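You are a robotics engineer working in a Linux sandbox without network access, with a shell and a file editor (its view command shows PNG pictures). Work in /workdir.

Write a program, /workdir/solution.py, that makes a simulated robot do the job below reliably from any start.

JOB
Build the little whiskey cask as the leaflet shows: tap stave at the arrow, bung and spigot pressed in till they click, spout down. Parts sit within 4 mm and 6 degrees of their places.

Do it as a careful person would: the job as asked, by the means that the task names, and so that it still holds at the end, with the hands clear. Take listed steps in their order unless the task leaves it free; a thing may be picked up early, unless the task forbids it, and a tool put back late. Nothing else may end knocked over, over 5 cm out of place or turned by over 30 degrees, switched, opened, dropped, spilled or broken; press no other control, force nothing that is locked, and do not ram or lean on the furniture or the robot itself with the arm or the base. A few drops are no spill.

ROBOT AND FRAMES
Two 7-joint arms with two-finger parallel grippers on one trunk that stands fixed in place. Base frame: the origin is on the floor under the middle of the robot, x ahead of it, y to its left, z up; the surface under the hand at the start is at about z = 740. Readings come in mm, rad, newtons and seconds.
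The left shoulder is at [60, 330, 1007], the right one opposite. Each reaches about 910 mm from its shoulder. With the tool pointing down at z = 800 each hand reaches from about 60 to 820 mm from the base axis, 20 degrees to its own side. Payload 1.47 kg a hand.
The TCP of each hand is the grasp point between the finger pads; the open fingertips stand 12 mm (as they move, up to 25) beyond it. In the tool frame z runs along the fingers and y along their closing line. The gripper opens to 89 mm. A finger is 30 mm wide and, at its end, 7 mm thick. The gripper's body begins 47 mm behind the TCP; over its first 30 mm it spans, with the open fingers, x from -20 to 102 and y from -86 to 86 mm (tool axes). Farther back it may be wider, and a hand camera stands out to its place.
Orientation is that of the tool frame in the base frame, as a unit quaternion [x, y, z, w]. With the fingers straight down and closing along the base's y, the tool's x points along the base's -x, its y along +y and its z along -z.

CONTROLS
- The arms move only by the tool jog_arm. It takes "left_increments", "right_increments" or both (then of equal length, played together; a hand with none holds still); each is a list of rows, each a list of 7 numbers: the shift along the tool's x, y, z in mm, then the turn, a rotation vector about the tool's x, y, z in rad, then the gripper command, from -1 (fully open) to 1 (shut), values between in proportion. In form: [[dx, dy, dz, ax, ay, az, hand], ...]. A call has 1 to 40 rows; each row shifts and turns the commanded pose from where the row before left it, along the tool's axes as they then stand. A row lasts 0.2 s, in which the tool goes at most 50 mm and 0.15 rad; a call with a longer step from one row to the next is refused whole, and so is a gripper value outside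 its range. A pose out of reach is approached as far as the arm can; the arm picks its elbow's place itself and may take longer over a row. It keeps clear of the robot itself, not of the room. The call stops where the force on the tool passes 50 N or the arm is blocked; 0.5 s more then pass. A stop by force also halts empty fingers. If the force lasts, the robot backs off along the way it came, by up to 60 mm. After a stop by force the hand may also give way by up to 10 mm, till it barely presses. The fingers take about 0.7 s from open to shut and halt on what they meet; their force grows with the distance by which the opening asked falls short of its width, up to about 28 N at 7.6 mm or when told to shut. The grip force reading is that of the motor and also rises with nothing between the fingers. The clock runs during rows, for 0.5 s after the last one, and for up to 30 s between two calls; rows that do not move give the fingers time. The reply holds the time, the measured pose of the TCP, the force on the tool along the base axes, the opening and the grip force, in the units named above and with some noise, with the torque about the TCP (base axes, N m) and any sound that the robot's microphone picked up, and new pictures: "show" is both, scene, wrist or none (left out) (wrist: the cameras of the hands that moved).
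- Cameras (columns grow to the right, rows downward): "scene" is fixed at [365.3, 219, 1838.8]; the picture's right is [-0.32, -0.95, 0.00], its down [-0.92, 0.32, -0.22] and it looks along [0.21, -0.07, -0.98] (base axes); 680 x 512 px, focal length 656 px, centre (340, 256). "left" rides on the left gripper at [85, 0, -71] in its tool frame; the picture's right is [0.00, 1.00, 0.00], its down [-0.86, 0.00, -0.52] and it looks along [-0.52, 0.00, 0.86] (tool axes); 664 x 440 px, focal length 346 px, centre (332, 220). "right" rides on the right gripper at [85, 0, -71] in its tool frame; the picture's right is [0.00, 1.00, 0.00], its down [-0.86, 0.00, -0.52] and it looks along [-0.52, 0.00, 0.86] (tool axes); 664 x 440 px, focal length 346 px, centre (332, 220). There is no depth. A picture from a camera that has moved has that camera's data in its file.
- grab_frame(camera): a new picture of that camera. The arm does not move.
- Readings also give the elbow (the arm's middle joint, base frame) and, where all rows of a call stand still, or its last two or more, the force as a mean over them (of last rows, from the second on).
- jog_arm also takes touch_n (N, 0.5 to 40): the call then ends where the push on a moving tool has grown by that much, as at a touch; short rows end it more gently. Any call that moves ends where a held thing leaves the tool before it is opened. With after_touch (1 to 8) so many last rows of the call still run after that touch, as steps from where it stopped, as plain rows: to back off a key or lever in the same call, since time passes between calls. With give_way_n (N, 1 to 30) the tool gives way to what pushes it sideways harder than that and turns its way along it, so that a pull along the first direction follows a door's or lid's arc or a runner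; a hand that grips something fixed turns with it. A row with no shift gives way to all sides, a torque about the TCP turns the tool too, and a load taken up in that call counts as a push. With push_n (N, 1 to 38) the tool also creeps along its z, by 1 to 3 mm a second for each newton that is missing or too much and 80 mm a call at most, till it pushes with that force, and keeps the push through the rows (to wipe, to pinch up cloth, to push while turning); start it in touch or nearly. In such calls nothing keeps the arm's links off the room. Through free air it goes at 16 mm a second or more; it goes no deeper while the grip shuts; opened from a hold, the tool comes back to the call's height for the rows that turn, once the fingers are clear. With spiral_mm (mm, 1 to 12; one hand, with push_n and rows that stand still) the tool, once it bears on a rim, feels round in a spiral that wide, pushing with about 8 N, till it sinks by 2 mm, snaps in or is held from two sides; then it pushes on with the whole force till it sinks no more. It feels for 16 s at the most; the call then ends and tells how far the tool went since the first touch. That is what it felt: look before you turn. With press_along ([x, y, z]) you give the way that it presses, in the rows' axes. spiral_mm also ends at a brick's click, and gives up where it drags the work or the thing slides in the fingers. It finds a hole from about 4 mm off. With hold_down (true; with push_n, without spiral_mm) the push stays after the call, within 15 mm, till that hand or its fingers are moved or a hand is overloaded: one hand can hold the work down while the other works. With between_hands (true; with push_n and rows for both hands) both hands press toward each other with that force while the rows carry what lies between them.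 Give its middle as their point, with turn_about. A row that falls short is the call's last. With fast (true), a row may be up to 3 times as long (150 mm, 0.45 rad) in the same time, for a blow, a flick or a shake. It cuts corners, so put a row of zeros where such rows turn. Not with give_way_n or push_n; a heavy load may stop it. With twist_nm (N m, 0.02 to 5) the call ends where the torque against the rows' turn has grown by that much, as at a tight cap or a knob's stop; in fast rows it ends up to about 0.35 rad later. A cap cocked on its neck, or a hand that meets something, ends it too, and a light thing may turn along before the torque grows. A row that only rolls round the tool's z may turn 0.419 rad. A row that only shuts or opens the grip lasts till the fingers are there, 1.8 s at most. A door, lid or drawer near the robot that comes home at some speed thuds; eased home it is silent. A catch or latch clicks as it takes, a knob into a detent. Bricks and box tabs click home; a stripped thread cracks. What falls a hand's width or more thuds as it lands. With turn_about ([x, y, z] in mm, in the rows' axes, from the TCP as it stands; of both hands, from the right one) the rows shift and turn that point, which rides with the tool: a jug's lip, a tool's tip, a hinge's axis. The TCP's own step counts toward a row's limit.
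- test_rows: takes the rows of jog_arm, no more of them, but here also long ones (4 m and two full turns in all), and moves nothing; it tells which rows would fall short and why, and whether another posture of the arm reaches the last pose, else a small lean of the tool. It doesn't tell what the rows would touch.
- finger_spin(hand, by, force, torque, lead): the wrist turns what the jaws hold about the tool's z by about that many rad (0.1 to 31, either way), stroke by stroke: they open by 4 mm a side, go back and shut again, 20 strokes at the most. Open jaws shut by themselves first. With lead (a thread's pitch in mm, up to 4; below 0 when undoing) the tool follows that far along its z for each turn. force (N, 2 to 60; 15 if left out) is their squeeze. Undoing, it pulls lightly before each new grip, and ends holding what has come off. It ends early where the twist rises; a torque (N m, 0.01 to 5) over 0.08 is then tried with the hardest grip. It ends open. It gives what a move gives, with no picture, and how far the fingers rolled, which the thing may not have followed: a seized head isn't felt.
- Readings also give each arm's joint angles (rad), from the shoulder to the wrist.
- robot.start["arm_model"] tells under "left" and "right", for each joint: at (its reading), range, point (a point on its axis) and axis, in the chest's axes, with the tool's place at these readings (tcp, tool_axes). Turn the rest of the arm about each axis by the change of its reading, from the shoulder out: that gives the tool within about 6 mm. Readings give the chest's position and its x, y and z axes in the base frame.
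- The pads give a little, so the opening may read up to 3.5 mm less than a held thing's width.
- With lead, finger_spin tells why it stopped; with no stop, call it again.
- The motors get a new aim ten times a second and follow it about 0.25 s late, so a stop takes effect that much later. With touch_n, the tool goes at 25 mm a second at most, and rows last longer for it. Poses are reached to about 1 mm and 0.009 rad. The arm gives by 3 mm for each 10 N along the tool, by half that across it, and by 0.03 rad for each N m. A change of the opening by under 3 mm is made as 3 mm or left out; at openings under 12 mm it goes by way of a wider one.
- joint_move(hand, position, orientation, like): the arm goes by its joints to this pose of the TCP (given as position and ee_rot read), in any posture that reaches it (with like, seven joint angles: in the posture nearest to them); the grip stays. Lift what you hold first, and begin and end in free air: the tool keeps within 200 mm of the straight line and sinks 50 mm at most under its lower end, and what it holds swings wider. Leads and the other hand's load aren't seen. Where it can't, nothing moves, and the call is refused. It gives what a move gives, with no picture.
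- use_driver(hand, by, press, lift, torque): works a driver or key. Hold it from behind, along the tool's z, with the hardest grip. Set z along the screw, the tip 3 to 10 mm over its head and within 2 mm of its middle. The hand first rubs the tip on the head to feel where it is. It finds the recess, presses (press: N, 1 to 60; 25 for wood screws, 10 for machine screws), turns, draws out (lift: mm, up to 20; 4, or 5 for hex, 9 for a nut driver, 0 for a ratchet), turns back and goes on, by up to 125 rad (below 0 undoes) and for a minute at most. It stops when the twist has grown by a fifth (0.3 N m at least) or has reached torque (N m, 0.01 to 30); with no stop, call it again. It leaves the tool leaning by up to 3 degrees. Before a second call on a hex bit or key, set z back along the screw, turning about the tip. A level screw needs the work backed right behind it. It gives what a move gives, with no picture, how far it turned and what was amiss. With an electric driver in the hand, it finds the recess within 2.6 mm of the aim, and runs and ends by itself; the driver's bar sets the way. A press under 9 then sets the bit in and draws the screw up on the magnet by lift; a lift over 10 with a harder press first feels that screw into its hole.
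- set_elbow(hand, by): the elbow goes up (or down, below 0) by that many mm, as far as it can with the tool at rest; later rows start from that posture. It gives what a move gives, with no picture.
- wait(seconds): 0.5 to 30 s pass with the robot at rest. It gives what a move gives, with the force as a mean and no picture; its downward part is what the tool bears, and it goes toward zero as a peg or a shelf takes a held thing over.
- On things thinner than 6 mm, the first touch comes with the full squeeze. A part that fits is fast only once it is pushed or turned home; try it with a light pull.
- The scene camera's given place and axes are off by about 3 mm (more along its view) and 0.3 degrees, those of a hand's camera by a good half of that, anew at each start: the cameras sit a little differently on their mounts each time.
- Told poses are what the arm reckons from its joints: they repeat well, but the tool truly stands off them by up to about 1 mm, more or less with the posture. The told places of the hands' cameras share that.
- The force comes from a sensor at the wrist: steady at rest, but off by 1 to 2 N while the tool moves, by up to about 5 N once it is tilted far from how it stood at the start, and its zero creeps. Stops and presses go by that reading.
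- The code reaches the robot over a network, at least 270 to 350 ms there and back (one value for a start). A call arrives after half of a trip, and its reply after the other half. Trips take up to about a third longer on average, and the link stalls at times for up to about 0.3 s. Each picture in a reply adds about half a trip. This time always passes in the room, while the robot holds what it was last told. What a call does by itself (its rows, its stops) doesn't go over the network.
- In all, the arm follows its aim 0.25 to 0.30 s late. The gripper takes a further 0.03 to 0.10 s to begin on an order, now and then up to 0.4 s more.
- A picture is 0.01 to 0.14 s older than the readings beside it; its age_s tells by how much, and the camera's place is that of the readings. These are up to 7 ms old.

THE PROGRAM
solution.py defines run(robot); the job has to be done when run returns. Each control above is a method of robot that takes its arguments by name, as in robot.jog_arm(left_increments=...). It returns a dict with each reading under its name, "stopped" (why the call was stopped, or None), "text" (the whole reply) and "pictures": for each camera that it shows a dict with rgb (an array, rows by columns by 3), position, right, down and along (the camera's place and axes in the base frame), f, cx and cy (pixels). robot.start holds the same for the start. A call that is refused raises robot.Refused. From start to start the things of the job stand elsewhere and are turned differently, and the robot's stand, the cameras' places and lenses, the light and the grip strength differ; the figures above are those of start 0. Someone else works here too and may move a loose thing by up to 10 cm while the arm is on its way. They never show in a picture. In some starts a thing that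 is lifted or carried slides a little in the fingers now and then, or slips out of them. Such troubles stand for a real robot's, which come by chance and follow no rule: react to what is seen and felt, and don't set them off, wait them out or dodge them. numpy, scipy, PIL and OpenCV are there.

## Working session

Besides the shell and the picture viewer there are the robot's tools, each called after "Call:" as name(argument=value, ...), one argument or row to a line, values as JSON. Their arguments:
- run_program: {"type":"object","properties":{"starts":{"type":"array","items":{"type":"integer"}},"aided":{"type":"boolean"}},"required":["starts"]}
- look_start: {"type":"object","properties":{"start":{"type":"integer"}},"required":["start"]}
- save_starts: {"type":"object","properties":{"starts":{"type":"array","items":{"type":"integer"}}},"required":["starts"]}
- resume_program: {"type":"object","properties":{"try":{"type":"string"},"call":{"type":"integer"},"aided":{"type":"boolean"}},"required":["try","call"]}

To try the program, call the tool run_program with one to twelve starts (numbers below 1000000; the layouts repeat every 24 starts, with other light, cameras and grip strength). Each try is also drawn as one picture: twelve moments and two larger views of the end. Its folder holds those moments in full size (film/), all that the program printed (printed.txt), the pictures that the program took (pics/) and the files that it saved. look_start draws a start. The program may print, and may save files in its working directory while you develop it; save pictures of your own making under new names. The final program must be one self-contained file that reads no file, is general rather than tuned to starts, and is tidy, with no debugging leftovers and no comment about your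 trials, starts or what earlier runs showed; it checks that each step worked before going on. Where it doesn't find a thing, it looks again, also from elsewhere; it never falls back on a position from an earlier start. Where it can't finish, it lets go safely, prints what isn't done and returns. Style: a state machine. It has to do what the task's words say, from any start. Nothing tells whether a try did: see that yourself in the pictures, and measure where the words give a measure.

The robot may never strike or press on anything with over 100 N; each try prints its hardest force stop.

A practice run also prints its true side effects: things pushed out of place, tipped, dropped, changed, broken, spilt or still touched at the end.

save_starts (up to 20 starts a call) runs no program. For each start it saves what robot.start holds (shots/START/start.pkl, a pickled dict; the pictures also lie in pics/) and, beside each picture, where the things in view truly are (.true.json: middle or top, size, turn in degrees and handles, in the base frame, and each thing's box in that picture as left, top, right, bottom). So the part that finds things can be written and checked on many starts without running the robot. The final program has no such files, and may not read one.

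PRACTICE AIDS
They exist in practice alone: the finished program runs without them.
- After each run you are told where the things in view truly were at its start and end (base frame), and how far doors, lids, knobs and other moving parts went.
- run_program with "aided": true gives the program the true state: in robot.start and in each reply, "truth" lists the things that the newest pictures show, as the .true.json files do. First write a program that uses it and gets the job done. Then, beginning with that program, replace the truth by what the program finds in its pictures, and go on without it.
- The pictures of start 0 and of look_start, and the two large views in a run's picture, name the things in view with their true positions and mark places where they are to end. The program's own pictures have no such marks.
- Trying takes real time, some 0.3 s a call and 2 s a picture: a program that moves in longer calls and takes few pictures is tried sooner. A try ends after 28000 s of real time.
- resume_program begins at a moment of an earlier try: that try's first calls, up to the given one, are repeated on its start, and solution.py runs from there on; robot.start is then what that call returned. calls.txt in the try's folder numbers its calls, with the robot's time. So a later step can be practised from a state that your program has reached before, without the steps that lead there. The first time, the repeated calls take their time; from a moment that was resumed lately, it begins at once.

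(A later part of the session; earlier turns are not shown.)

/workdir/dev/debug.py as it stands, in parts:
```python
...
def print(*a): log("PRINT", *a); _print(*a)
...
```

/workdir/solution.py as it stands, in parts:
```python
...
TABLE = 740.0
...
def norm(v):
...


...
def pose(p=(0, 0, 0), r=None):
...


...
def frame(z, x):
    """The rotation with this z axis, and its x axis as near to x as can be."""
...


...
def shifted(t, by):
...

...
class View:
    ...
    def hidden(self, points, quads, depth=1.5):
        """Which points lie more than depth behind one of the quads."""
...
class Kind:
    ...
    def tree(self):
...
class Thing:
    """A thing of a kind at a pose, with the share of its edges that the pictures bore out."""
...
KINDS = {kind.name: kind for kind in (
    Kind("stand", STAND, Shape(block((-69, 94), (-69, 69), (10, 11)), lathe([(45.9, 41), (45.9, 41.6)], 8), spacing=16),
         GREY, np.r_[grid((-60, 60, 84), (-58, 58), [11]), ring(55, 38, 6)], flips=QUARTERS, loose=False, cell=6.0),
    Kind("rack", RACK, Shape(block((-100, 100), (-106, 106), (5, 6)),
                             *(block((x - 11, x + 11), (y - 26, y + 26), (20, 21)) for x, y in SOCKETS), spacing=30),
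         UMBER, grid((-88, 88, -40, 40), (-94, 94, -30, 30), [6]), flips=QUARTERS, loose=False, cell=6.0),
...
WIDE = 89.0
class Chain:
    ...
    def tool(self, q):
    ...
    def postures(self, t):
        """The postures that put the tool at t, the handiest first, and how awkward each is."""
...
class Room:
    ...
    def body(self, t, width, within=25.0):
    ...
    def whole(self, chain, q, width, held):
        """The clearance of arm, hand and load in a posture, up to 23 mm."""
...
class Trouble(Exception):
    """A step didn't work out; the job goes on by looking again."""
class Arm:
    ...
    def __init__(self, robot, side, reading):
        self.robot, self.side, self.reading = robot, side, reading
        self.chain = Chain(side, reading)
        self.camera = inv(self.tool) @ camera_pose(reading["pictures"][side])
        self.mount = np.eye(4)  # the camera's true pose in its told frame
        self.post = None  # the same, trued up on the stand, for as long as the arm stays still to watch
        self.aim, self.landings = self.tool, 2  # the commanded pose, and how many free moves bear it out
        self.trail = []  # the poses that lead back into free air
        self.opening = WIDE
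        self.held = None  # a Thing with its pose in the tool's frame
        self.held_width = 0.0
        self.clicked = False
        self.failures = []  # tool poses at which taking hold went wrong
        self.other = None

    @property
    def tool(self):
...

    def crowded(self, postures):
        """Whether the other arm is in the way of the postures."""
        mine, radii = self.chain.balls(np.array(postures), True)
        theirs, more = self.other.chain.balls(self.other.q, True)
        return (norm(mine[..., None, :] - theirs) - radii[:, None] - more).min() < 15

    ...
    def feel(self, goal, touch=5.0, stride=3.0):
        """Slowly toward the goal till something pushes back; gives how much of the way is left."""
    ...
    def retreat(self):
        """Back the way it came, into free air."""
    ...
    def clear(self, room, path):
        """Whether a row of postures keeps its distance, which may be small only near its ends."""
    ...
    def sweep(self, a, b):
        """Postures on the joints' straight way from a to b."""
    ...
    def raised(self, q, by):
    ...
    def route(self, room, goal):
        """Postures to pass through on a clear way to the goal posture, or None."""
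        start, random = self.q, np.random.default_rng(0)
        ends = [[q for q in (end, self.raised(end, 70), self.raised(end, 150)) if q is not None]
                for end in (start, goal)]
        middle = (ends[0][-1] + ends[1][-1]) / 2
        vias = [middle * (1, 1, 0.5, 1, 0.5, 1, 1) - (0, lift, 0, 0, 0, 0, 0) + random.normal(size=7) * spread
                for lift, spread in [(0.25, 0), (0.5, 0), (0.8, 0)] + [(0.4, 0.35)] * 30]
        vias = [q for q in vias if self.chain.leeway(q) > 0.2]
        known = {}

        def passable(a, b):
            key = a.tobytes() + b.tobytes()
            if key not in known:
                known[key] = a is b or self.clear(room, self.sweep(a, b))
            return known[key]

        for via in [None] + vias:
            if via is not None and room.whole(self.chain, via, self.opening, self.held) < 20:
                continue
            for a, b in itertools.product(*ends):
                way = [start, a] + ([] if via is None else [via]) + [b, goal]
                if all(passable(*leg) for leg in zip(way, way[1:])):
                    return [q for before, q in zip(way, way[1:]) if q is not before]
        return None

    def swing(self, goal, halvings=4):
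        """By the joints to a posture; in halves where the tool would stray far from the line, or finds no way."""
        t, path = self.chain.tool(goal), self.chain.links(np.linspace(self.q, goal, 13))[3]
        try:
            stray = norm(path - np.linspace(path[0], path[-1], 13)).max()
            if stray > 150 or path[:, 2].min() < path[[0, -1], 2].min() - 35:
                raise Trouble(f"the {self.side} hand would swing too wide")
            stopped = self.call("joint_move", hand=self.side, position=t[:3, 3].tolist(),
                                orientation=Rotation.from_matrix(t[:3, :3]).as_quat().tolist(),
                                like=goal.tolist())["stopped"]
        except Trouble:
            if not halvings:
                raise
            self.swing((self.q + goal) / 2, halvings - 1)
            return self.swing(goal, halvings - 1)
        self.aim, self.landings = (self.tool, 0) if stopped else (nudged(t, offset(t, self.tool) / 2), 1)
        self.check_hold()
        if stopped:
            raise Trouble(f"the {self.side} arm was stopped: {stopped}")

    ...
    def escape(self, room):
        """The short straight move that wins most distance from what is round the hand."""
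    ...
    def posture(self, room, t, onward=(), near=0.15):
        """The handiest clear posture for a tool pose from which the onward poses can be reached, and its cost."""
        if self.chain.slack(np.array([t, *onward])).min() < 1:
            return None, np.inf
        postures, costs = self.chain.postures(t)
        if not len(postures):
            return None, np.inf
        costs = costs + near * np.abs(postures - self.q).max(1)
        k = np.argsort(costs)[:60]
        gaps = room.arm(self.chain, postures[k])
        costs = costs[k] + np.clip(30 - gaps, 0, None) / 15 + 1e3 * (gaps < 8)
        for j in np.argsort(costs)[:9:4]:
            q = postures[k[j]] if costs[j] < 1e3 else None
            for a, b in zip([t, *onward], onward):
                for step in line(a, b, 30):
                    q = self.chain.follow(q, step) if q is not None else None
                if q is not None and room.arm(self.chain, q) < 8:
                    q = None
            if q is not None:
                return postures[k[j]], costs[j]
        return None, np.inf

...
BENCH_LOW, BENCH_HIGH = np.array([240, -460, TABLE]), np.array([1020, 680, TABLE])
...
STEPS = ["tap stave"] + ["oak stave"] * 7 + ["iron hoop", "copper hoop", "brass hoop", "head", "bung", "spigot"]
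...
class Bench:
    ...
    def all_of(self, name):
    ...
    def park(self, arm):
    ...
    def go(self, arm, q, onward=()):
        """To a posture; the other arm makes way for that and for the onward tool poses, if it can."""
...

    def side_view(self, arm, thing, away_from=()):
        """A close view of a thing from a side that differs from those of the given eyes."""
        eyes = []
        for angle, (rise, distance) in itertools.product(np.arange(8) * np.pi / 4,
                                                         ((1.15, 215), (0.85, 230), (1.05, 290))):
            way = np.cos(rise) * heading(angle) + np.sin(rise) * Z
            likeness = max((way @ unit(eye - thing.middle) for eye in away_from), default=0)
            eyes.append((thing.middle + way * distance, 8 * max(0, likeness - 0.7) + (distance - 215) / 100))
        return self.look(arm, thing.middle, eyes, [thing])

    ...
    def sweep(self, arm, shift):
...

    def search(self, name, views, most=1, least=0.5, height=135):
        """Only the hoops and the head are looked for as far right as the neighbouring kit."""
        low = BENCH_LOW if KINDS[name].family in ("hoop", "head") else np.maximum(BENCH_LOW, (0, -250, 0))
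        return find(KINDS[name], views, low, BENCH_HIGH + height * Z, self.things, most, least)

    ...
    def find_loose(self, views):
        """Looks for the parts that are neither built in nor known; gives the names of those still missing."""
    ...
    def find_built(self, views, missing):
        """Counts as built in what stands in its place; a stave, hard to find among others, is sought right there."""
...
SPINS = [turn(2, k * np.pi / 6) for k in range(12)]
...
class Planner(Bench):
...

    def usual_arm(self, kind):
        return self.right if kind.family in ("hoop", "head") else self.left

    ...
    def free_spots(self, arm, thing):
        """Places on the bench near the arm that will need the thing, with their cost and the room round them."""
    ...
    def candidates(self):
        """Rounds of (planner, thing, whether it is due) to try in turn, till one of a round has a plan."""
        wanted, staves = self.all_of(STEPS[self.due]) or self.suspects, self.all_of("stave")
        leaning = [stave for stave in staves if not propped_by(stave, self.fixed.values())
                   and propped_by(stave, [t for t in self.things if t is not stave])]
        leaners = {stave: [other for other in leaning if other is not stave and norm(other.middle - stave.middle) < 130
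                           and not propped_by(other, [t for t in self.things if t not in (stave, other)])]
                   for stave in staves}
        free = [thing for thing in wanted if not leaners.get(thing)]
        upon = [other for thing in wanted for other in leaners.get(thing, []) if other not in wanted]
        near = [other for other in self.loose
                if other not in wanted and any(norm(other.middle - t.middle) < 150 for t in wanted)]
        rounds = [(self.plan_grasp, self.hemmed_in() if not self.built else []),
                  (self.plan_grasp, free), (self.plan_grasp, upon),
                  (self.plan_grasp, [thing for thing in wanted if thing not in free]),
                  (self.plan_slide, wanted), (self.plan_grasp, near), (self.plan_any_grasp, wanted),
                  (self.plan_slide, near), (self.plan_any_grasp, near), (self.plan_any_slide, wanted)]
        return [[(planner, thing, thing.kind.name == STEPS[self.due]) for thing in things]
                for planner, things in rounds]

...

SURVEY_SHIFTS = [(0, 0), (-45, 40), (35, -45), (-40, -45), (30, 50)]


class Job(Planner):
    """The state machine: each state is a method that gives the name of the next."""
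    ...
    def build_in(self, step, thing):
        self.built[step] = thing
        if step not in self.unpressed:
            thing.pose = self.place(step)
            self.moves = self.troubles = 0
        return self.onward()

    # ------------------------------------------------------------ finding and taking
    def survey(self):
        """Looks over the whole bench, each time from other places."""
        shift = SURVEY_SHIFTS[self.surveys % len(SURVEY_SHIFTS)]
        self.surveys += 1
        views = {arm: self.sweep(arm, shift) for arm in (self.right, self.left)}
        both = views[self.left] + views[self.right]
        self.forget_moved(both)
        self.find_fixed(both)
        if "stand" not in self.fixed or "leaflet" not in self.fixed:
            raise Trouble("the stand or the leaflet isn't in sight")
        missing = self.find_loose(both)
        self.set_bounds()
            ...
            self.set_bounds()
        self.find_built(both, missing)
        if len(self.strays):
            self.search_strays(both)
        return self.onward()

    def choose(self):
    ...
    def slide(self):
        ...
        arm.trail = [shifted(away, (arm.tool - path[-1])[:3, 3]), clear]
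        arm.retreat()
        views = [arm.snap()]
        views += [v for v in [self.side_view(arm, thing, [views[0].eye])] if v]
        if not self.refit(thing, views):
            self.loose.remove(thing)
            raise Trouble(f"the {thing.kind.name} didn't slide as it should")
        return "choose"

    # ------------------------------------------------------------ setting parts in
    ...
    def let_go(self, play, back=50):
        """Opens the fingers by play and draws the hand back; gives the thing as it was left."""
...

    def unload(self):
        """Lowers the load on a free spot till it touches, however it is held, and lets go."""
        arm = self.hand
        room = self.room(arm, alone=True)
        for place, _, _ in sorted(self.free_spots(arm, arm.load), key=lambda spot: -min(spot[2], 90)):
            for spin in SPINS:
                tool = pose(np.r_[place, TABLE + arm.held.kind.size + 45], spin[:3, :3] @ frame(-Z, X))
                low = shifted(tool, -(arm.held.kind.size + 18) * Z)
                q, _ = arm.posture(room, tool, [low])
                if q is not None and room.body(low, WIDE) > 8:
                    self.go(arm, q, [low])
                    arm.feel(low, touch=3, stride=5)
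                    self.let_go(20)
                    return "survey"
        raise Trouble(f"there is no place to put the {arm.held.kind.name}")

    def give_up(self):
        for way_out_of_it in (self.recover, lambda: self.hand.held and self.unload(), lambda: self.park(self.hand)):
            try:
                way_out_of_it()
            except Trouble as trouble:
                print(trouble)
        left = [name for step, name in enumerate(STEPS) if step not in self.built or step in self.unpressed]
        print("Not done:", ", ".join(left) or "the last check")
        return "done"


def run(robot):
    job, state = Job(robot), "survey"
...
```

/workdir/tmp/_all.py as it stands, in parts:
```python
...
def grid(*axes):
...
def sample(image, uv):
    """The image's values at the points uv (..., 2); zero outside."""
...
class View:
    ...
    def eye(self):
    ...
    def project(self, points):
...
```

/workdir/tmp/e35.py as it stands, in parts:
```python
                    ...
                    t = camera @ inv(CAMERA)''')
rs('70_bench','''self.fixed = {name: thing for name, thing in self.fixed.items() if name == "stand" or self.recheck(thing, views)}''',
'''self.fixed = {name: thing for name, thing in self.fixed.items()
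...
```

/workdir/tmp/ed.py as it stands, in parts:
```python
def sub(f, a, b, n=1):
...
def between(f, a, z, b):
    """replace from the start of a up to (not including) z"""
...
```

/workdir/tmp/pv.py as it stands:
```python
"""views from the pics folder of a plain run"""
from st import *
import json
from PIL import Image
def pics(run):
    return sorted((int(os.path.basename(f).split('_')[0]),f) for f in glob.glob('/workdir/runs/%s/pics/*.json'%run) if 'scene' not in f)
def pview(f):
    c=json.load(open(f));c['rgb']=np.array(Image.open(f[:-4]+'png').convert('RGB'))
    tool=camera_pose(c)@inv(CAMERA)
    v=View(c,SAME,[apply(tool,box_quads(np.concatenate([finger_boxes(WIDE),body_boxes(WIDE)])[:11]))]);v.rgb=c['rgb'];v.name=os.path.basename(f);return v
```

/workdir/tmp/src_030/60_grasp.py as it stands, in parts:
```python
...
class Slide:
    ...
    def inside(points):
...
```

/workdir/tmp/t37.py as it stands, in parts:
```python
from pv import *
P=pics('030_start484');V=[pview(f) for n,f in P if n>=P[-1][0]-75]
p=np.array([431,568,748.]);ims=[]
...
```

```bash
cd /workdir; sed -n 1,135p src/20_view.py; cat tmp/dry.py; cat tmp/ed.py
```

```text
# ---------------------------------------------------------------- pictures and fitting shapes to them

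def sample(image, uv):
    """The image's values at the points uv (..., 2); zero outside."""
    flat = np.asarray(uv, np.float32).reshape(-1, 2)
    n = len(flat)
    padded = np.zeros((n // 512 + 1, 512, 2), np.float32)
    padded.reshape(-1, 2)[:n] = flat
    values = cv2.remap(image, padded, None, cv2.INTER_LINEAR, borderMode=cv2.BORDER_CONSTANT)
    return values.reshape((-1,) + image.shape[2:])[:n].reshape(uv.shape[:-1] + image.shape[2:])


def blur(image, sigma):
    return cv2.GaussianBlur(image, (0, 0), sigma)


def camera_pose(picture):
    return pose(picture["position"], frame(picture["along"], np.array(picture["right"], float)))


class View:
    """One picture with its camera pose, its colours relative to the bench, and its edges."""

    def __init__(self, picture, mount=np.eye(4), screens=(), bench=None):
        self.told = camera_pose(picture)
        self.pose = self.told @ mount
        self.f = float(picture["f"])
        self.centre = np.array([picture["cx"], picture["cy"]], np.float32) - 0.5
        self.size = np.array(picture["rgb"].shape[1::-1])
        self.screens = np.concatenate([np.zeros((0, 4, 3))] + list(screens))
        # Highlights are compressed by the camera; undoing that keeps colours alike in sun and shade.
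        curve = np.interp(np.arange(256), [0, 190, 218, 245, 255], [0, 190, 222, 267, 297]).astype(np.float32)
        rgb = blur(curve[picture["rgb"]], 0.6)
        smooth = blur(rgb, 0.9) + 4
        red, yellow = np.log(smooth[..., 0] / smooth[..., 1]), np.log(smooth[..., 1] / smooth[..., 2])
        self.bench = self.bench_colour(smooth, red, yellow) if bench is None else bench
        self.red, self.yellow = red - self.bench[0], yellow - self.bench[1]
        self.light = smooth[..., 1] / np.float32(self.bench[2])
        self.contrast = self.light / cv2.morphologyEx(self.light, cv2.MORPH_CLOSE, np.ones((17, 17), np.uint8))
        self.clipped = smooth[..., 0] > 288
        r, g, b = cv2.split(rgb)
        k_red, k_yellow = np.exp(self.bench[:2]).astype(np.float32)
        channels = cv2.merge([(r + g + b) / 3, 2.5 * (r / k_red - g), g - k_yellow * b])
        scale = 1 / (blur(channels[..., 0].copy(), 4) + 15)
        gx, gy = (cv2.Scharr(channels, -1, *d, scale=1 / 32) for d in ((1, 0), (0, 1)))
        # Edges as vectors of the doubled angle, so that only the part across a given line can be read off.
        doubled = np.dstack([(gx * gx - gy * gy).sum(2), 2 * (gx * gy).sum(2)])
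        self.edges = doubled * (scale / (np.sqrt(norm(doubled)) + 1e-6))[..., None]
        self.open = (~self.mask(self.screens, 3)).astype(np.float32)
        self.misfits = {}

    def misfit(self, colour):
        """How much each pixel speaks against a colour: ranges of red, yellow, light, contrast, and red less yellow."""
        if colour not in self.misfits:
            if len(self.misfits) > 3:
                self.misfits.clear()
            match, images = 1, (self.red, self.yellow, self.light, self.contrast, self.red - self.yellow)
            for image, (low, high), soft in zip(images, colour, (0.05, 0.07, 0.2, 0.15, 0.07)):
                match = match * np.clip(0.5 + np.minimum(image - low, high - image) / soft, 0, 1)
            self.misfits[colour] = np.where(self.clipped, np.minimum(1 - match, 0.4), 1 - match) * self.open
        return self.misfits[colour]

    def nearness(self):
        """For eight directions, how near each pixel is to an edge of that direction; stacked into one image."""
        planes = []
        for angle in np.arange(8) * np.pi / 4:
            strength = np.maximum(0, -self.edges @ heading(angle)[:2].astype(np.float32)) ** 2
            plane = strength / (strength + (1.3 * EDGE) ** 2)
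            for _ in range(5):
                plane = np.maximum(plane, 0.82 * cv2.dilate(plane, np.ones((3, 3), np.uint8)))
            planes.append((255 * plane * self.open).astype(np.uint8))
        return np.concatenate(planes)

    def bench_colour(self, smooth, red, yellow):
        """The commonest wood colour in the picture: two colour ratios and its brightness."""
        wood = (smooth[..., 1] > 30) & (smooth[..., 0] < 235) & (red > 0.08) & (yellow > 0.22)
        if wood.sum() < 500:
            return np.array([0.22, 0.4, 100], np.float32)
        counts, bins = np.histogram(red[wood], np.arange(0, 0.7, 0.01))
        wood &= np.abs(red - bins[ndimage.gaussian_filter1d(counts.astype(float), 1.5).argmax()] - 0.005) < 0.04
        return np.array([np.median(c[wood]) for c in (red, yellow, smooth[..., 1])], np.float32)

    @property
    def eye(self):
        return self.pose[:3, 3]

    def doubt(self, point):
        """The axes of the error with which this view alone places a thing."""
        distance = norm(point - self.eye)
        return frame(point - self.eye, self.pose[:3, 0]) * distance * (0.0012, 0.0012, 0.015)

    def project(self, points):
        local = (points - self.eye.astype(points.dtype)) @ self.pose[:3, :3].astype(points.dtype)
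        return local[..., :2] * (self.f / np.maximum(local[..., 2:], 1)) + self.centre

    def inside(self, uv, border=3):
        return ((uv > border) & (uv < self.size - 1 - border)).all(-1)

    def hidden(self, points, quads, depth=1.5):
        """Which points lie more than depth behind one of the quads."""
        corners = quads - self.eye
        normal = np.cross(corners[:, 2] - corners[:, 0], corners[:, 3] - corners[:, 1])
        reach = np.sum(normal * corners.mean(1), axis=1)
        rays = points - self.eye
        uv, box = self.project(points), self.project(quads)
        keep = ((reach < 0) & (box.max(1) > uv.min(0, initial=1e9)).all(1)
                & (box.min(1) < uv.max(0, initial=-1e9)).all(1))
        corners, normal, reach = corners[keep], normal[keep], reach[keep]
        sides = np.cross(corners, np.roll(corners, -1, axis=1)).reshape(-1, 3)
        within = (rays @ sides.T <= 1e-3).reshape(len(rays), len(normal), 4).all(2)
        share = reach / np.minimum(rays @ normal.T, -1e-9)
        return (within & (share < 1 - depth / norm(rays)[:, None])).any(1)

    def mask(self, quads, grow=0):
        """The pixels that the quads cover."""
        image = np.zeros(self.size[::-1], np.uint8)
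        front = ((quads - self.eye) @ self.pose[:3, 2]).min(1) > 3
        for corners in np.clip(self.project(quads[front]), -1e4, 1e4):
            cv2.fillConvexPoly(image, np.round(corners * 4).astype(np.int32), 1, shift=2)
        return (cv2.dilate(image, np.ones((2 * grow + 1,) * 2, np.uint8)) if grow else image) > 0

    def shown_edges(self, shape, t, screens=None, bare=False):
        """The shape's edge samples that this view shows, and their weights; bare leaves out the hands' screens."""
        facing = np.sum(shape.normals * (apply(inv(t), self.eye) - shape.points), axis=2) > 0
        outline = (facing[0] != facing[1]) & shape.convex
        k = np.flatnonzero(outline | (facing[0] & facing[1] & shape.sharp))
        k = k[self.inside(self.project(apply(t, shape.points[k])))]
        quads = [shape.placed(t)] + [self.screens] * (not bare) + [screens] * (screens is not None)
        k = k[~self.hidden(apply(t, shape.points[k]), np.concatenate(quads))]
        return k, shape.weights[k] * np.where(outline[k], 1.0, 0.4)

    def across(self, points, tangents, offsets):
        """Edge strength at the offsets (pixels) across projected edges, with the unit normals used."""
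"""kinematic dry run of the state machine with perfect perception"""
from lib import *
import _all, os, traceback
class Fake:
    Refused=ValueError
    def __init__(s):
        s.start=pickle.load(open('/workdir/shots/0/start.pkl','rb')); s.n=0
    def out(s,a,stopped=None): s.n+=1; return dict(text='',stopped=stopped)
    def jog_arm(s,**k):
        a=s.job.left if 'left_increments' in k else s.job.right;t=a.aim;q=a.q
        for r in k[a.side+'_increments']:
            assert norm(np.array(r[:3]))<=50 and norm(np.array(r[3:6]))<=0.15
            b=t@pose(r[:3],Rotation.from_rotvec(r[3:6]).as_matrix())
            for u in line(t,b,15):
                q2=a.chain.follow(q,u)
                if q2 is None: put(a,q);return s.out(a,'unreachable')
                q=q2
            t=b;w=(1-r[6])*WIDE/2
        put(a,q,t);a.reading[a.side+'_width']=w if w>1 else (a.held_width if a.held else getattr(s.job.action,'width',0) if s.state=='take' else 0)
        if s.state in('push_home',os.environ.get('SH','set_spigot')) and len(k[a.side+'_increments'])==1 and abs(norm(np.array(k[a.side+'_increments'][0][:3]))-2)<1e-3: return dict(heard='snap',stopped=None)
        if s.state=='slide' and s.job.action.pushed: return s.out(a)
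        if 'touch_n' in k and w<1 and not a.held: a.reading[a.side+'_position']=t[:3,3]-9*unit(t[:3,:3]@np.array(r[:3]));return s.out(a,'touch')
        if 'touch_n' in k and s.state=='slide': a.reading[a.side+'_position']=t[:3,3]+7*Z;return s.out(a,'touch')
        if 'push_n' in k and s.state=='set_bung': return dict(heard='snap',stopped=None)
        return s.out(a)
    def joint_move(s,hand,position,orientation,like):
        a=getattr(s.job,hand);put(a,np.array(like));return s.out(a)
def put(a,q,t=None):
    t=a.chain.tool(q) if t is None else t;a.reading.update({a.side+'_joint angles':q,a.side+'_position':t[:3,3],a.side+'_ee_rot':Rotation.from_matrix(t[:3,:3]).as_quat()})
class V: 
    def __init__(s,a): s.eye=(a.tool@CAMERA)[:3,3]
Arm.snap=lambda s:V(s)
def refit(s,th,*a,**k):
    if s.left.robot.state=='slide' or s.left.robot.state=='set_down':
        drop=-s.room(s.left,[th],alone=True,bounded=False).buried(th.skin).max();th.pose=shifted(th.pose,-max(drop,0)*Z)
    if s.left.robot.state in('set_bung','push_home','set_spigot'):
        k=[k for k,t in s.built.items() if t is th]
        if k: th.pose=s.place(k[0])
    return True
if not os.environ.get('SEE'):
    Bench.refit=refit;Bench.recheck=lambda *a,**k:True;Bench.check_load=lambda *a:None;Job.sighted=lambda *a,**k:SAME
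    _all.refined=lambda kind,t,*a,**k:Thing(kind,t,1.0);_all.calibrate=lambda *a,**k:(None,SAME)
SPIGOT_SEAT=pose((6.7,24.8,34.6))
def make(lay):
    r=Fake();j=Job(r);r.job=j;r.state=None
    f=sorted(glob.glob('/workdir/tmp/dump/%d.pkl'%lay))
    if f:
        state,_,d,arms,fixed,loose,built=pickle.load(open(f[0],'rb'));un=lambda p:Thing(KINDS[p[0]],p[1],p[2])
        j.fixed={p[0]:un(p) for p in fixed};j.loose=[un(p) for p in loose];j.strays=d['strays']
    else:
        mount,K=pickle.load(open('k%d.pkl'%lay,'rb'))
        for n,t in K:
            if n in('stand','rack','holder'): j.fixed[n]=Thing(KINDS[n],t)
            elif n=='bung':
                if abs(t[2,2])<.95: t=pose(t[:3,3],frame(t[:3,2],np.cross(Z,t[:3,2])))
                j.loose.append(Thing(KINDS[n],t))
        s=tr(lay,'brass spigot')[0];sp=pose(np.r_[s['centre'][:2],774.6],about(2,rad(s['yaw']+90)))@pose((4.8,0,0))
        j.loose.append(Thing(KINDS['spigot'],sp));j.fixed['holder']=Thing(KINDS['holder'],sp@inv(SPIGOT_SEAT))
        j.fixed['leaflet']=Thing(KINDS['leaflet'],pickle.load(open('lf%d.pkl'%lay,'rb')))
        for n,tn in(('head','cask head'),('iron hoop',)*2,('copper hoop',)*2,('brass hoop',)*2): j.loose.append(Thing(KINDS[n],pose(np.r_[tr(lay,tn)[0]['centre'][:2],740])))
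        T=tr(lay,'oak stave')+tr(lay,'tap stave');F=pickle.load(open('s%d.pkl'%lay,'rb'))
        for x in T:
            f=min(F,key=lambda f:norm(f[:3,3]-x['centre']))
            if norm(f[:3,3]-x['centre'])<5: j.loose.append(Thing(KINDS[x['name']],f))
    j.set_bounds();j.calibrated=True
    for a in(j.left,j.right):
        put(a,a.chain.postures(pose((420,430*np.sign(a.chain.shoulder[1]),1030),frame(.3*X-Z,X)))[0][0]);a.aim=a.tool
    return j
def skip(j,upto):
    for k in range(upto):
        if k not in j.built:
            j.built[k]=Thing(KINDS[STEPS[k]],j.place(k))
            if k in j.home: j.home[k]=True
            for t in j.all_of(STEPS[k])[:1]: j.loose.remove(t)
def dry(lay,first=0,last=14):
    j=make(lay);skip(j,first);s='%2d'%lay;t0=time.time();state='choose';bad=0
    while state not in('done','inspect') and (len(j.built)<last or state=='push_home'):
        j.left.robot.state=state
        if state=='choose' and not j.all_of(STEPS[j.due]): skip(j,j.due+1);s+=' -';state=j.onward();continue
        if state in('take','slide'):
            a=j.action;s+=' %s%s%s%.1f'%('R' if j.hand is j.right else '',j.thing.kind.family[:2] if j.thing.kind.family!='stave' else '',('P' if a.pushed else 'D') if state=='slide' else '!' if a.final else '~',a.cost)
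        if state=='push_home': s+=' push'
        try: state=getattr(j,state)()
        except Trouble as e:
            s+=' [%s: %s %s]'%(state,e,[(t.middle.round().tolist(),round(np.degrees(t.tilt))) for t in j.all_of(STEPS[j.due or 0])] if state=='choose' else '');bad+=1
            pickle.dump((j.fixed and [(t.kind.name,t.pose) for t in j.things]),open('stuck%d.pkl'%lay,'wb'))
            for a in(j.left,j.right): a.held=None;a.trail=[];put(a,a.chain.postures(pose((420,430*np.sign(a.chain.shoulder[1]),1030),frame(.3*X-Z,X)))[0][0]);a.aim=a.tool;a.post=None
            if state=='push_home': j.home[j.unpressed[0]]=True
            else: skip(j,j.due+1)
            state=j.onward()
        except Exception: print(traceback.format_exc()[-900:]);break
        if state=='give_up': s+=' GIVE UP';break
    print(s,'%.0fs %d calls'%(time.time()-t0,j.left.robot.n),flush=True);return j
if __name__=='__main__':
    for lay in map(int,sys.argv[3:]): dry(lay,int(sys.argv[1]),int(sys.argv[2]))
def sub(f, a, b, n=1):
    f = f if '/' in f else '/workdir/src/' + f + ('' if f.endswith('.py') else '.py')
    s = open(f).read()
    assert s.count(a) >= 1 and (n == 0 or s.count(a) == n), (f, s.count(a), a[:70])
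    open(f, 'w').write(s.replace(a, b))
def between(f, a, z, b):
    """replace from the start of a up to (not including) z"""
    f = f if '/' in f else '/workdir/src/' + f + ('' if f.endswith('.py') else '.py')
    s = open(f).read()
    assert s.count(a) == 1, (f, s.count(a), a[:70])
    i = s.index(a); j = s.index(z, i + len(a)) if z else len(s)
    open(f, 'w').write(s[:i] + b + s[j:])
```

```bash
cd /workdir/tmp; cat > t39.py <<'E'
from pv import *
P=pics('030_start484');V=[pview(f) for n,f in P[-60:]]
for v in V[-36:]: print(v.name[:-5],v.eye.round().astype(int),end='; ')
def cover(V):
    pts=grid(np.arange(220,1000,4),np.arange(-500,780,4),[750]);c=sum(sample(v.open,v.project(pts))>0.5 for v in V).reshape(195,320)
    im=np.array([(0,0,200),(0,140,255),(0,200,200),(0,170,0)],np.uint8)[np.minimum(c,3)][::-1,::-1].copy();im=cv2.resize(im,None,fx=2,fy=2,interpolation=0)
    for x in range(300,1000,100): cv2.putText(im,str(x),(2,int((1000-x)/2)),0,.35,(255,255,255))
    for y in range(-400,780,100): cv2.putText(im,str(y),(int((780-y)/2)-8,385),0,.35,(255,255,255))
    return im
first=[pview(f) for n,f in P[:11]]
idx=[k for k,v in enumerate(V) if 'right' in v.name and v.eye[2]>1080 and v.eye[0]<460 and v.eye[1]<-190]
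print(idx)
cv2.imwrite('o.png',np.vstack([np.hstack([cover(first),cover(V[idx[-1]:idx[-1]+11])]),np.hstack([cover(V[k:k+11]) for k in idx[-3:-1]])]))
E
timeout 200 python3 t39.py
```

```text
1045_right [ 755 -245 1109]; 1047_right [ 654  -85 1110]; 1049_right [ 464  -96 1109]; 1052_left [ 425  125 1109]; 1054_left [ 604   85 1110]; 1056_left [ 774  134 1109]; 1058_left [ 804  404 1110]; 1060_left [ 606  442 1110]; 1062_left [ 426  413 1110]; 1064_right [ 468   -5 1037]; 1066_right [ 518 -122  994]; 1069_right [751 -69 993]; 1072_left [ 511   99 1061]; 1074_left [594 254 994]; 1077_left [751 183 994]; 1080_left [ 625 -248 1012]; 1083_left [ 517 -286  932]; 1088_right [ 360 -295 1109]; 1090_right [ 539 -325 1110]; 1092_right [ 679 -244 1109]; 1094_right [ 579  -85 1109]; 1096_right [ 389  -96 1110]; 1099_left [ 350  123 1110]; 1101_left [ 530   83 1109]; 1103_left [ 700  134 1109]; 1105_left [ 730  402 1109]; 1107_left [ 529  444 1109]; 1109_left [ 351  413 1110]; 1111_right [ 468   -4 1037]; 1113_right [ 518 -122  994]; 1116_right [750 -69 993]; 1119_left [402  66 993]; 1122_left [594 254 994]; 1124_left [751 184 993]; 1127_left [ 562 -307 1036]; 1129_left [ 664 -264 1036]; [3, 22, 41]
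```

View /workdir/tmp/o.png

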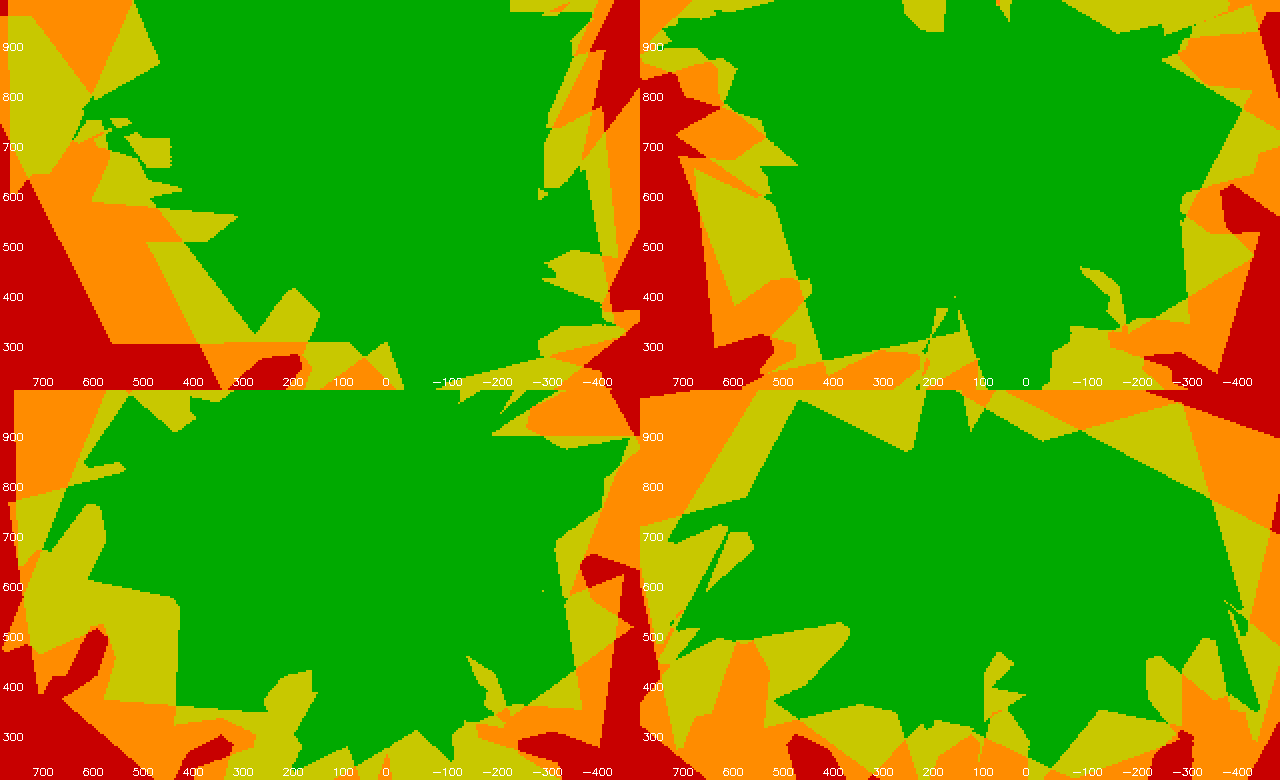

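```bash
cd /workdir/tmp; cat > e60.py <<'E'
from ed import *
# --- refused joint moves
sub('50_move', '''        self.failures = []  # tool poses at which taking hold went wrong
''', '''        self.failures = []  # tool poses at which taking hold went wrong
        self.refusals = []  # postures to which the joints wouldn't go
        self.stuck = False  # whether the last move was refused
''')
sub('50_move', '''    def crowded(self, postures):''', '''    def barred(self, postures):
        """Which of the postures are much like one that was refused."""
        return (np.abs(postures[:, None] - np.reshape(self.refusals, (-1, 7))).max(-1) < 0.25).any(-1)

    def crowded(self, postures):''')
sub('50_move', '''        start, random = self.q, np.random.default_rng(0)
        ends = [[q for q in (end, self.raised(end, 70), self.raised(end, 150)) if q is not None]
                for end in (start, goal)]
''', '''        def clearance(q):
            return -np.inf if q is None else room.whole(self.chain, q, self.opening, self.held)

        start, random = self.q, np.random.default_rng(0)
        ends = [[q for q in (end, self.raised(end, 70), self.raised(end, 150))
                 if clearance(q) > min(18, clearance(end) - 1)] for end in (start, goal)]
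''')
sub('50_move', '''                known[key] = a is b or self.clear(room, self.sweep(a, b))
''', '''                path = self.sweep(a, b)
                known[key] = a is b or (not self.barred(path[np.abs(path - start).max(1) > 0.3]).any()
                                        and self.clear(room, path))
''')
sub('50_move', '''            if via is not None and room.whole(self.chain, via, self.opening, self.held) < 20:
''', '''            if via is not None and clearance(via) < 20:
''')
sub('50_move', '''            if not halvings:
                raise
''', '''            if not halvings:
                self.refusals, self.stuck = self.refusals + [goal], True
                raise
''')
sub('50_move', '''        costs = costs + near * np.abs(postures - self.q).max(1)
''', '''        costs = costs + near * np.abs(postures - self.q).max(1) + 5 * self.barred(postures)
''')
sub('80_job', '''            self.moves = self.troubles = 0
''', '''            self.moves = self.troubles = 0
            self.left.refusals, self.right.refusals = [], []
''')
sub('80_job', '''            arm.retreat()
        if not self.hand.held:
''', '''            arm.retreat()
        for arm in [arm for arm in (self.left, self.right) if arm.stuck]:
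            arm.stuck = False
            arm.escape(self.room(arm))
            self.park(arm.other)
            self.park(arm)
        if not self.hand.held:
''')
between('80_job', '''    def unload(self):''', '''        left = [name for step''', '''    def unload(self):
        """Takes the load to a free spot, however it is held."""
        arm = self.hand
        room = self.room(arm, alone=True)
        for place, _, _ in sorted(self.free_spots(arm, arm.load), key=lambda spot: -min(spot[2], 90)):
            for spin in SPINS:
                low = pose(np.r_[place, LOWEST_TCP], spin[:3, :3] @ frame(-Z, X))
                q, _ = arm.posture(room, shifted(low, (arm.held.kind.size + 18) * Z), [low])
                if q is not None and room.body(low, WIDE) > 8:
                    self.go(arm, q, [low])
                    return "lower"
        raise Trouble(f"there is no place to put the {arm.held.kind.name}")

    def lower(self):
        """Straight down till the load touches, and lets go."""
        arm = self.hand
        arm.feel(shifted(arm.tool, (LOWEST_TCP - arm.tool[2, 3]) * Z), touch=3, stride=5)
        self.let_go(20)
        return "survey"

    def give_up(self):
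        for way_out in (self.recover, lambda: self.hand.held and self.unload(),
                        lambda: self.hand.held and self.lower(), lambda: self.park(self.hand)):
            try:
                way_out()
            except Trouble as trouble:
                print(trouble)
''')
sub('80_job', '''(30, 50)]

''', '''(30, 50)]
LOWEST_TCP = TABLE + 27  # with the fingers straight down, their tips just clear the bench

''')
# --- gaps in the survey
sub('70_bench', '''    def side_view(self, arm, thing, away_from=()):''', '''    def side_view(self, arm, thing, away_from=(), zoom=1.0):''')
sub('70_bench', '''            eyes.append((thing.middle + way * distance, 8 * max(0, likeness - 0.7) + (distance - 215) / 100))
''', '''            eyes.append((thing.middle + way * distance / zoom, 8 * max(0, likeness - 0.7) + (distance - 215) / 100))
''')
sub('70_bench', '''    def search(self, name, views,''', '''    def fill_gaps(self, views):
        """Further views, of the parts of the bench that fewer than two of the views show."""
        points = grid(np.arange(BENCH_LOW[0], 860, 25), np.arange(self.side, BENCH_HIGH[1], 25), [TABLE + 8])
        points = points[self.room(self.left, alone=True).tree.query(points)[0] > 22]
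        spacing, screens = norm(points[:, None] - points), self.screens()
        lack, fresh, more = np.full(len(points), 2.0), views, []
        for _ in range(10):
            for v in fresh:
                lack = np.maximum(0, lack - sample(v.open, v.project(points)) * ~v.hidden(points, screens))
            wants = (spacing < 130) @ lack * (lack > 0.5)
            if wants.max() < 4:
                break
            k = wants.argmax()
            arm = self.left if points[k, 1] > 0 else self.right
            eyes = [v.eye for v in views + more if v.inside(v.project(points[k]))]
            self.park(arm.other)
            fresh = [v for v in [self.side_view(arm, Thing(KINDS["bung"], pose(points[k])), eyes, 0.62)] if v]
            more += fresh
            lack[spacing[k] < 40] *= 0.4
        return more

    def search(self, name, views,''')
sub('80_job', '''        self.find_built(both, missing)
''', '''        self.find_built(both, missing)
        if self.due is not None and not self.wanted:
            both += self.fill_gaps(both)
            self.find_loose(both)
''')
sub('75_plan', '''    def usual_arm(self, kind):''', '''    @property
    def wanted(self):
        """The loose things that would do for that step, or may do."""
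        return self.all_of(STEPS[self.due]) or self.suspects

    def usual_arm(self, kind):''')
sub('75_plan', '''        wanted, staves = self.all_of(STEPS[self.due]) or self.suspects, self.all_of("stave")
''', '''        wanted, staves = self.wanted, self.all_of("stave")
''')
E
python3 e60.py; cd ..; python3 dev/build.py; awk 'length>120' solution.py; grep -n "LOWEST\b\|LOWEST_TCP\|FRONTMOST\|LEFTMOST" src/*.py | cut -c1-140; cat src/60_grasp.py | sed -n 1,215p
```

```text
2946 lines
src/40_arm.py:4:LOWEST = np.array([-3.054, -2.024, -3.054, 0.4, -3.054, -1.658, -3.054])
src/40_arm.py:54:        return np.minimum(q - LOWEST, HIGHEST - q).min(-1)
src/60_grasp.py:6:FRONTMOST, LEFTMOST = 340, 530  # things are put no nearer to the bench's edges
src/60_grasp.py:405:        if x + shift[0] < min(x, FRONTMOST) or y + shift[1] > max(y, LEFTMOST):
src/75_plan.py:54:        places = grid(np.arange(FRONTMOST, 620, 20), np.arange(-380, LEFTMOST, 20))
src/80_job.py:4:LOWEST_TCP = TABLE + 27  # with the fingers straight down, their tips just clear the bench
src/80_job.py:442:                low = pose(np.r_[place, LOWEST_TCP], spin[:3, :3] @ frame(-Z, X))
src/80_job.py:452:        arm.feel(shifted(arm.tool, (LOWEST_TCP - arm.tool[2, 3]) * Z), touch=3, stride=5)
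# ---------------------------------------------------------------- ways to take hold of a thing

TIP_GAP = 1.2
FAIR = 20.0  # grasps that cost more are a last resort
RUN_UP = 6.0  # between the fingertips and a thing that they are to push
FRONTMOST, LEFTMOST = 340, 530  # things are put no nearer to the bench's edges
SPAN = 62.0  # between two fingertips that press on a thing to slide it


class Grasp:
    """A way to hold a thing: the tool's pose in the thing's frame, the width it closes to, and what speaks against it.

    From a final grasp the thing can go into its place; from any other it has to be set down and taken anew.
    """

    def __init__(self, t, width, cost, final):
        self.pose, self.width, self.cost, self.final = t, width, cost, final
        self.opening = self.posture = self.above = self.poses = None


class Slide:
    """A way to slide a lying thing to a goal pose: pushed from behind, or pressed under two fingertips."""

    def __init__(self, shift, goal, cost, posture, above, poses, opening, pushed):
        self.shift, self.goal, self.cost, self.posture, self.above = shift, goal, cost, posture, above
        self.poses, self.opening, self.pushed = poses, opening, pushed


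def pinch(point, across, way, width, cost=0.0, final=False):
    """The two grasps that close along across and reach along way with their fingertips to the point."""
    for sign in (1, -1):
        t = pose(point, frame(way, np.cross(sign * np.asarray(across, float), way)))
        yield Grasp(backed(t, fingertip(width)), width, cost, final)


def leaning(corner, ahead, lean, width, cost, final):
    """Grasps from above that lean in a level direction, given by the fingertips' lower corner."""
    edge = np.cos(lean) * ahead + np.sin(lean) * Z
    return pinch(corner + 15.6 * edge * (1 if lean >= 0 else -1), np.cross(Z, ahead),
                 np.sin(lean) * ahead - np.cos(lean) * Z,
                 width, cost, final)


def spun(grasps, count):
    return [Grasp(turn(2, 2 * np.pi * k / count) @ g.pose, g.width, g.cost, g.final)
            for g in grasps for k in range(count)]


def stave_grasps(aside):
    """By the faces of its top, so far aside of its middle, to set it in; by its edges or faces to move it."""
    grasps = [g for depth in (27, 21) for g in pinch((aside, -2.7, 62.5 - depth), Y, -Z, 11.6, (27 - depth) / 8, True)]
    for lean in rad([10, 30, 45, 60, 75, 90, 110, 130, 150]):
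        for face, height in itertools.product((1, -1), (-44, -30, -18, -10, -3, 4, 11, 18, 25, 32, 40)):
            way = face * np.sin(lean) * Y - np.cos(lean) * Z
            cost = 1.5 + abs(height) / 80 + 0.8 * np.sin(lean) ** 4
            for grasp in pinch((0, 2, height) + way * (12 / max(np.sin(lean), 0.5)), X, way,
                               44.0 - abs(height) / 14, cost):
                rolls = (0, -0.12, 0.12, -0.24, 0.24) if np.sin(lean) > 0.8 else (0,)
                grasps += [Grasp(turn(2, roll) @ grasp.pose, grasp.width, cost + 10 * abs(roll), False)
                           for roll in rolls]
    # Shallow ones, to lay down a stave that stands upside down.
    for face, height, depth in itertools.product((1, -1), (-44, -30), (0, -3, -6, -9, -12)):
        way = face * np.sin(2.25) * Y - np.cos(2.25) * Z
        grasps += pinch((0, 2, height) + way * depth, X, way, 44.0 - abs(height) / 14, 3 - depth / 6)
    for lean, height in itertools.product(rad([-130, -80, -50, -25, 0, 25, 50, 80, 130]), (46, 16, -3, -40)):
        way = np.sin(lean) * X - np.cos(lean) * Z
        grasps += pinch((0, -2, height) + way * 10, Y, way, 15.0 - abs(height) / 14, 1.8)
    return grasps


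def hoop_grasps(radius):
    """By the wall."""
    return spun([g for lean in rad([0, -8, 8, -15, 15]) for g in
                 leaning(np.array([radius - 2.2, 15.6 * np.cos(lean) * (-1 if lean >= 0 else 1), 2.6 - 5 * abs(lean)]),
                         Y, lean, 4.4, 8 * abs(lean), True)], 16)


def head_grasps():
    """By the knob; or, to turn it over, by the plug on its underside."""
    grasps = [g for lean in rad([0, 12, 24, 36, 48]) for g in
              leaning(np.array([0, -max(2.3, 15.6 - 26 * lean), 15.6]), Y, lean, 31.8, 1.5 * lean, True)]
    for lean in rad([38, 50, 62]):
        grasps += [Grasp(turn(0, np.pi) @ g.pose, g.width, g.cost, False)
                   for g in leaning(-6.7 * Z, Y, lean, 81.5, 2, False)]
    return spun(grasps, 12)


def bung_grasps():
    """By the cap, the fingers clear of the shank, to set it in; else across its middle or by its ends."""
    grasps = []
    for lean in rad([0, 15, 30, 45, 60, 75]):
        grasps += leaning(np.array([0, -max(4, 15.6 - 22 * lean), 1.5 - 6 * lean]), Y, lean, 23.4, 1.2 * lean, True)
    for lean in rad([45, 70, 90, 110, 135, 160, 180]):
        way = np.sin(lean) * Y - np.cos(lean) * Z
        grasps += pinch(6.5 * Z + 9 * way, X, way, 23.4, 1.5)
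    for aside in (-10, 10):
        grasps += pinch((0, 9, 6.5 + aside), X, Y, 23.4, 2)
    for aside in (0, -8, 8, -13, 13):
        grasps += pinch((aside, 8, 0.5), Z, Y, 29, 1.8 + abs(aside) / 10)
    return spun(grasps, 24)


def spigot_grasps():
    """By its body, clear of the shank, to set it in; else by its sides, its ends or, lying, its handle's ends."""
    grasps = []
    for lean, back in itertools.product(rad([0, 8, 16, 24, 32]), (0, 6, 12)):
        corner = np.array([-3 - back - 31.2 * np.cos(lean), 0, -6.4])
        grasps += leaning(corner, X, lean, 15.6, back / 10 + lean, True)
    for lean in rad(np.arange(0, 360, 22.5)):
        ways = np.sin(lean) * X - np.cos(lean) * Z, np.sin(lean) * Y - np.cos(lean) * Z
        grasps += pinch(-13.5 * X + 6 * ways[0], Y, ways[0], 15.6, 1.5)
        grasps += pinch(-4.8 * X + 6 * ways[1], X, ways[1], 44.4, 2.5)
    for lean, ahead, height in itertools.product(rad([24, 32, 40]), (Y, -Y), (9.5, 11.5)):
        corner = (-15.4 * X + (6.2 - 31.2 * np.cos(lean)) * ahead
                  + (height + 14 * np.tan(lean) - 31.2 * np.sin(lean)) * Z)
        grasps += leaning(corner, ahead, lean, 21.8, 2 - lean, False)
    return grasps


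@functools.cache
def grasps_of(kind, aside=0.0):
    makers = {"stave": lambda: stave_grasps(aside), "hoop": lambda: hoop_grasps(kind.box[1, 0]),
              "head": head_grasps, "bung": bung_grasps, "spigot": spigot_grasps}
    return makers[kind.family]()


def squared(kind, t):
    """A tool's pose in a round thing's frame, spun so that it closes along the thing's x."""
    return turn(2, -bearing(t[:3, 1])) @ t if kind.round else t


def bite(kind, grasp):
    """The grasp centred on what lies between its pads, with the poorness of that hold added to its cost; or None."""
    points, tip = apply(inv(grasp.pose), kind.skin), fingertip(grasp.width)
    points = points[(np.abs(points[:, 0]) < 16.5) & (np.abs(points[:, 1]) < grasp.width / 2 + 7)
                    & (points[:, 2] < tip + 0.7) & (points[:, 2] > tip - 39)]
    sure = points[(np.abs(points[:, 0]) < 14.5) & (points[:, 2] < tip - 2.2)]
    if len(sure) < 10:
        return None
    low, high = sure[:, 1].min(), sure[:, 1].max()
    give = 1.5 if kind.family == "hoop" else 0.45
    patches = [sure[np.abs(sure[:, 1] - side) < give][:, ::2] for side in (low, high)]
    spread = min(norm(np.ptp(patch, axis=0)) for patch in patches)
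    depth = min(tip - patch[:, 1].min() for patch in patches)
    gaps = np.maximum(patches[0].min(0) - patches[1].max(0), patches[1].min(0) - patches[0].max(0))
    askew = norm(np.maximum(0, gaps))
    snag = np.ptp(points[:, 1]) - (high - low)  # by how much wider it is just at the pads' edges
    if (snag > 3 or askew > 2 + (grasp.width > 30) * grasp.width * abs(grasp.pose[1, 1]) * (kind.family == "stave")
            or not -7 < high - low - grasp.width < 3):
        return None
    cost = grasp.cost + 6 / (spread + 2) + 0.2 * max(0, 7 - depth) + max(0, snag - give)
    on_slopes = high - low < grasp.width - {"stave": 4 if grasp.width > 30 else 7, "bung": 1.5}.get(kind.family, 7)
    cost += FAIR * on_slopes
    return Grasp(grasp.pose @ pose(Y * (low + high) / 2), high - low, cost, grasp.final)


def fitted_in(thing, grasp, room):
    """The grasp drawn back as far as the fingers need, with the widest opening that has room; or None."""
    best, steepness = None, max(0.4, -(thing.pose @ grasp.pose)[2, 2])
    for play in (16, 9, 5):
        g, opening = grasp.pose, min(WIDE, grasp.width + play)
        for _ in range(5):
            gap = room.fingers(thing.pose @ g, opening, grasp.width - 2)
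            if gap > TIP_GAP - 0.1:
                break
            g = backed(g, max((TIP_GAP - gap) / steepness, 1.5 * (gap < 0.5)))
        held = bite(thing.kind,
                    Grasp(g, grasp.width, grasp.cost + 0.15 * grasp.final * apart(g, grasp.pose)[0], grasp.final))
        if held is None:
            continue
        tool, held.opening = thing.pose @ held.pose, min(WIDE, held.width + play)
        beside = min(room.fingers(backed(tool, by), held.opening) for by in (3, 20, 45))
        if room.fingers(tool, held.opening, held.width - 2) > 0.6 and beside > 0.8:
            held.cost += 4 / min(beside, 3.5) + 4 / play - 0.43
            if best is None or held.cost < best.cost:
                best = held
            if beside > 3:
                break
    return best


def way_out(thing, room, tool, width):
    """The first shift by which the thing comes free of its neighbours: upward, or else out from under them; or None."""
    near = apply(inv(thing.pose), room.patch(thing.middle, thing.kind.size / 2 + 50, fine=True).T)
    low, high = thing.kind.box + (2.0 if thing.kind.size < 100 else 4.0) * np.array([[1], [-1]])
    if thing.kind.family == "stave":
        high[1] = 0.5

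    def inside(points):
        within = (points > low) & (points < high)
        if thing.kind.family == "hoop":
            return within[..., 2] & (np.abs(norm(points[..., :2]) - thing.kind.box[1, 0] - 1) < 2)
        return within.all(-1)

    def passes(shifts):
        return inside(near - (shifts @ thing.pose[:3, :3])[:, None]).any(0).sum() < 3

    near = near[~inside(near) & (norm(near) < thing.kind.size / 2 + 55)]
    steps, ways = np.arange(3, 40, 3)[:, None], [Z, -tool[:3, 2], thing.pose[:3, 2] * np.sign(thing.pose[2, 2])]
    for way in ways[::-1] if thing.tilt < 0.3 else ways:
        if way[2] > 0.4 and passes(steps * way):
            return 25 * way
    for length, angle in itertools.product((24, 48), np.arange(8) * np.pi / 4):
        shift = length * heading(bearing(-thing.pose[:3, 0]) + angle) + Z
        if (passes(np.r_[steps / 39 * shift, shift + 2 * steps * Z])
                and all(room.fingers(t, width) > 0.5 for t in line(tool, shifted(tool, shift), 8))):
            return shift
    return None


def with_moves(arm, thing, grasp, room):
    """Adds the moves in and out to a fitted grasp; gives whether the arm can make them."""
    tool, kind = thing.pose @ grasp.pose, thing.kind
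    gap = min(room.body(backed(tool, by), grasp.opening) for by in (0, 35, 70))
    own = min(box_distance(body_boxes(grasp.width), grasp.pose, kind.dots.T, 7) - 3,
```

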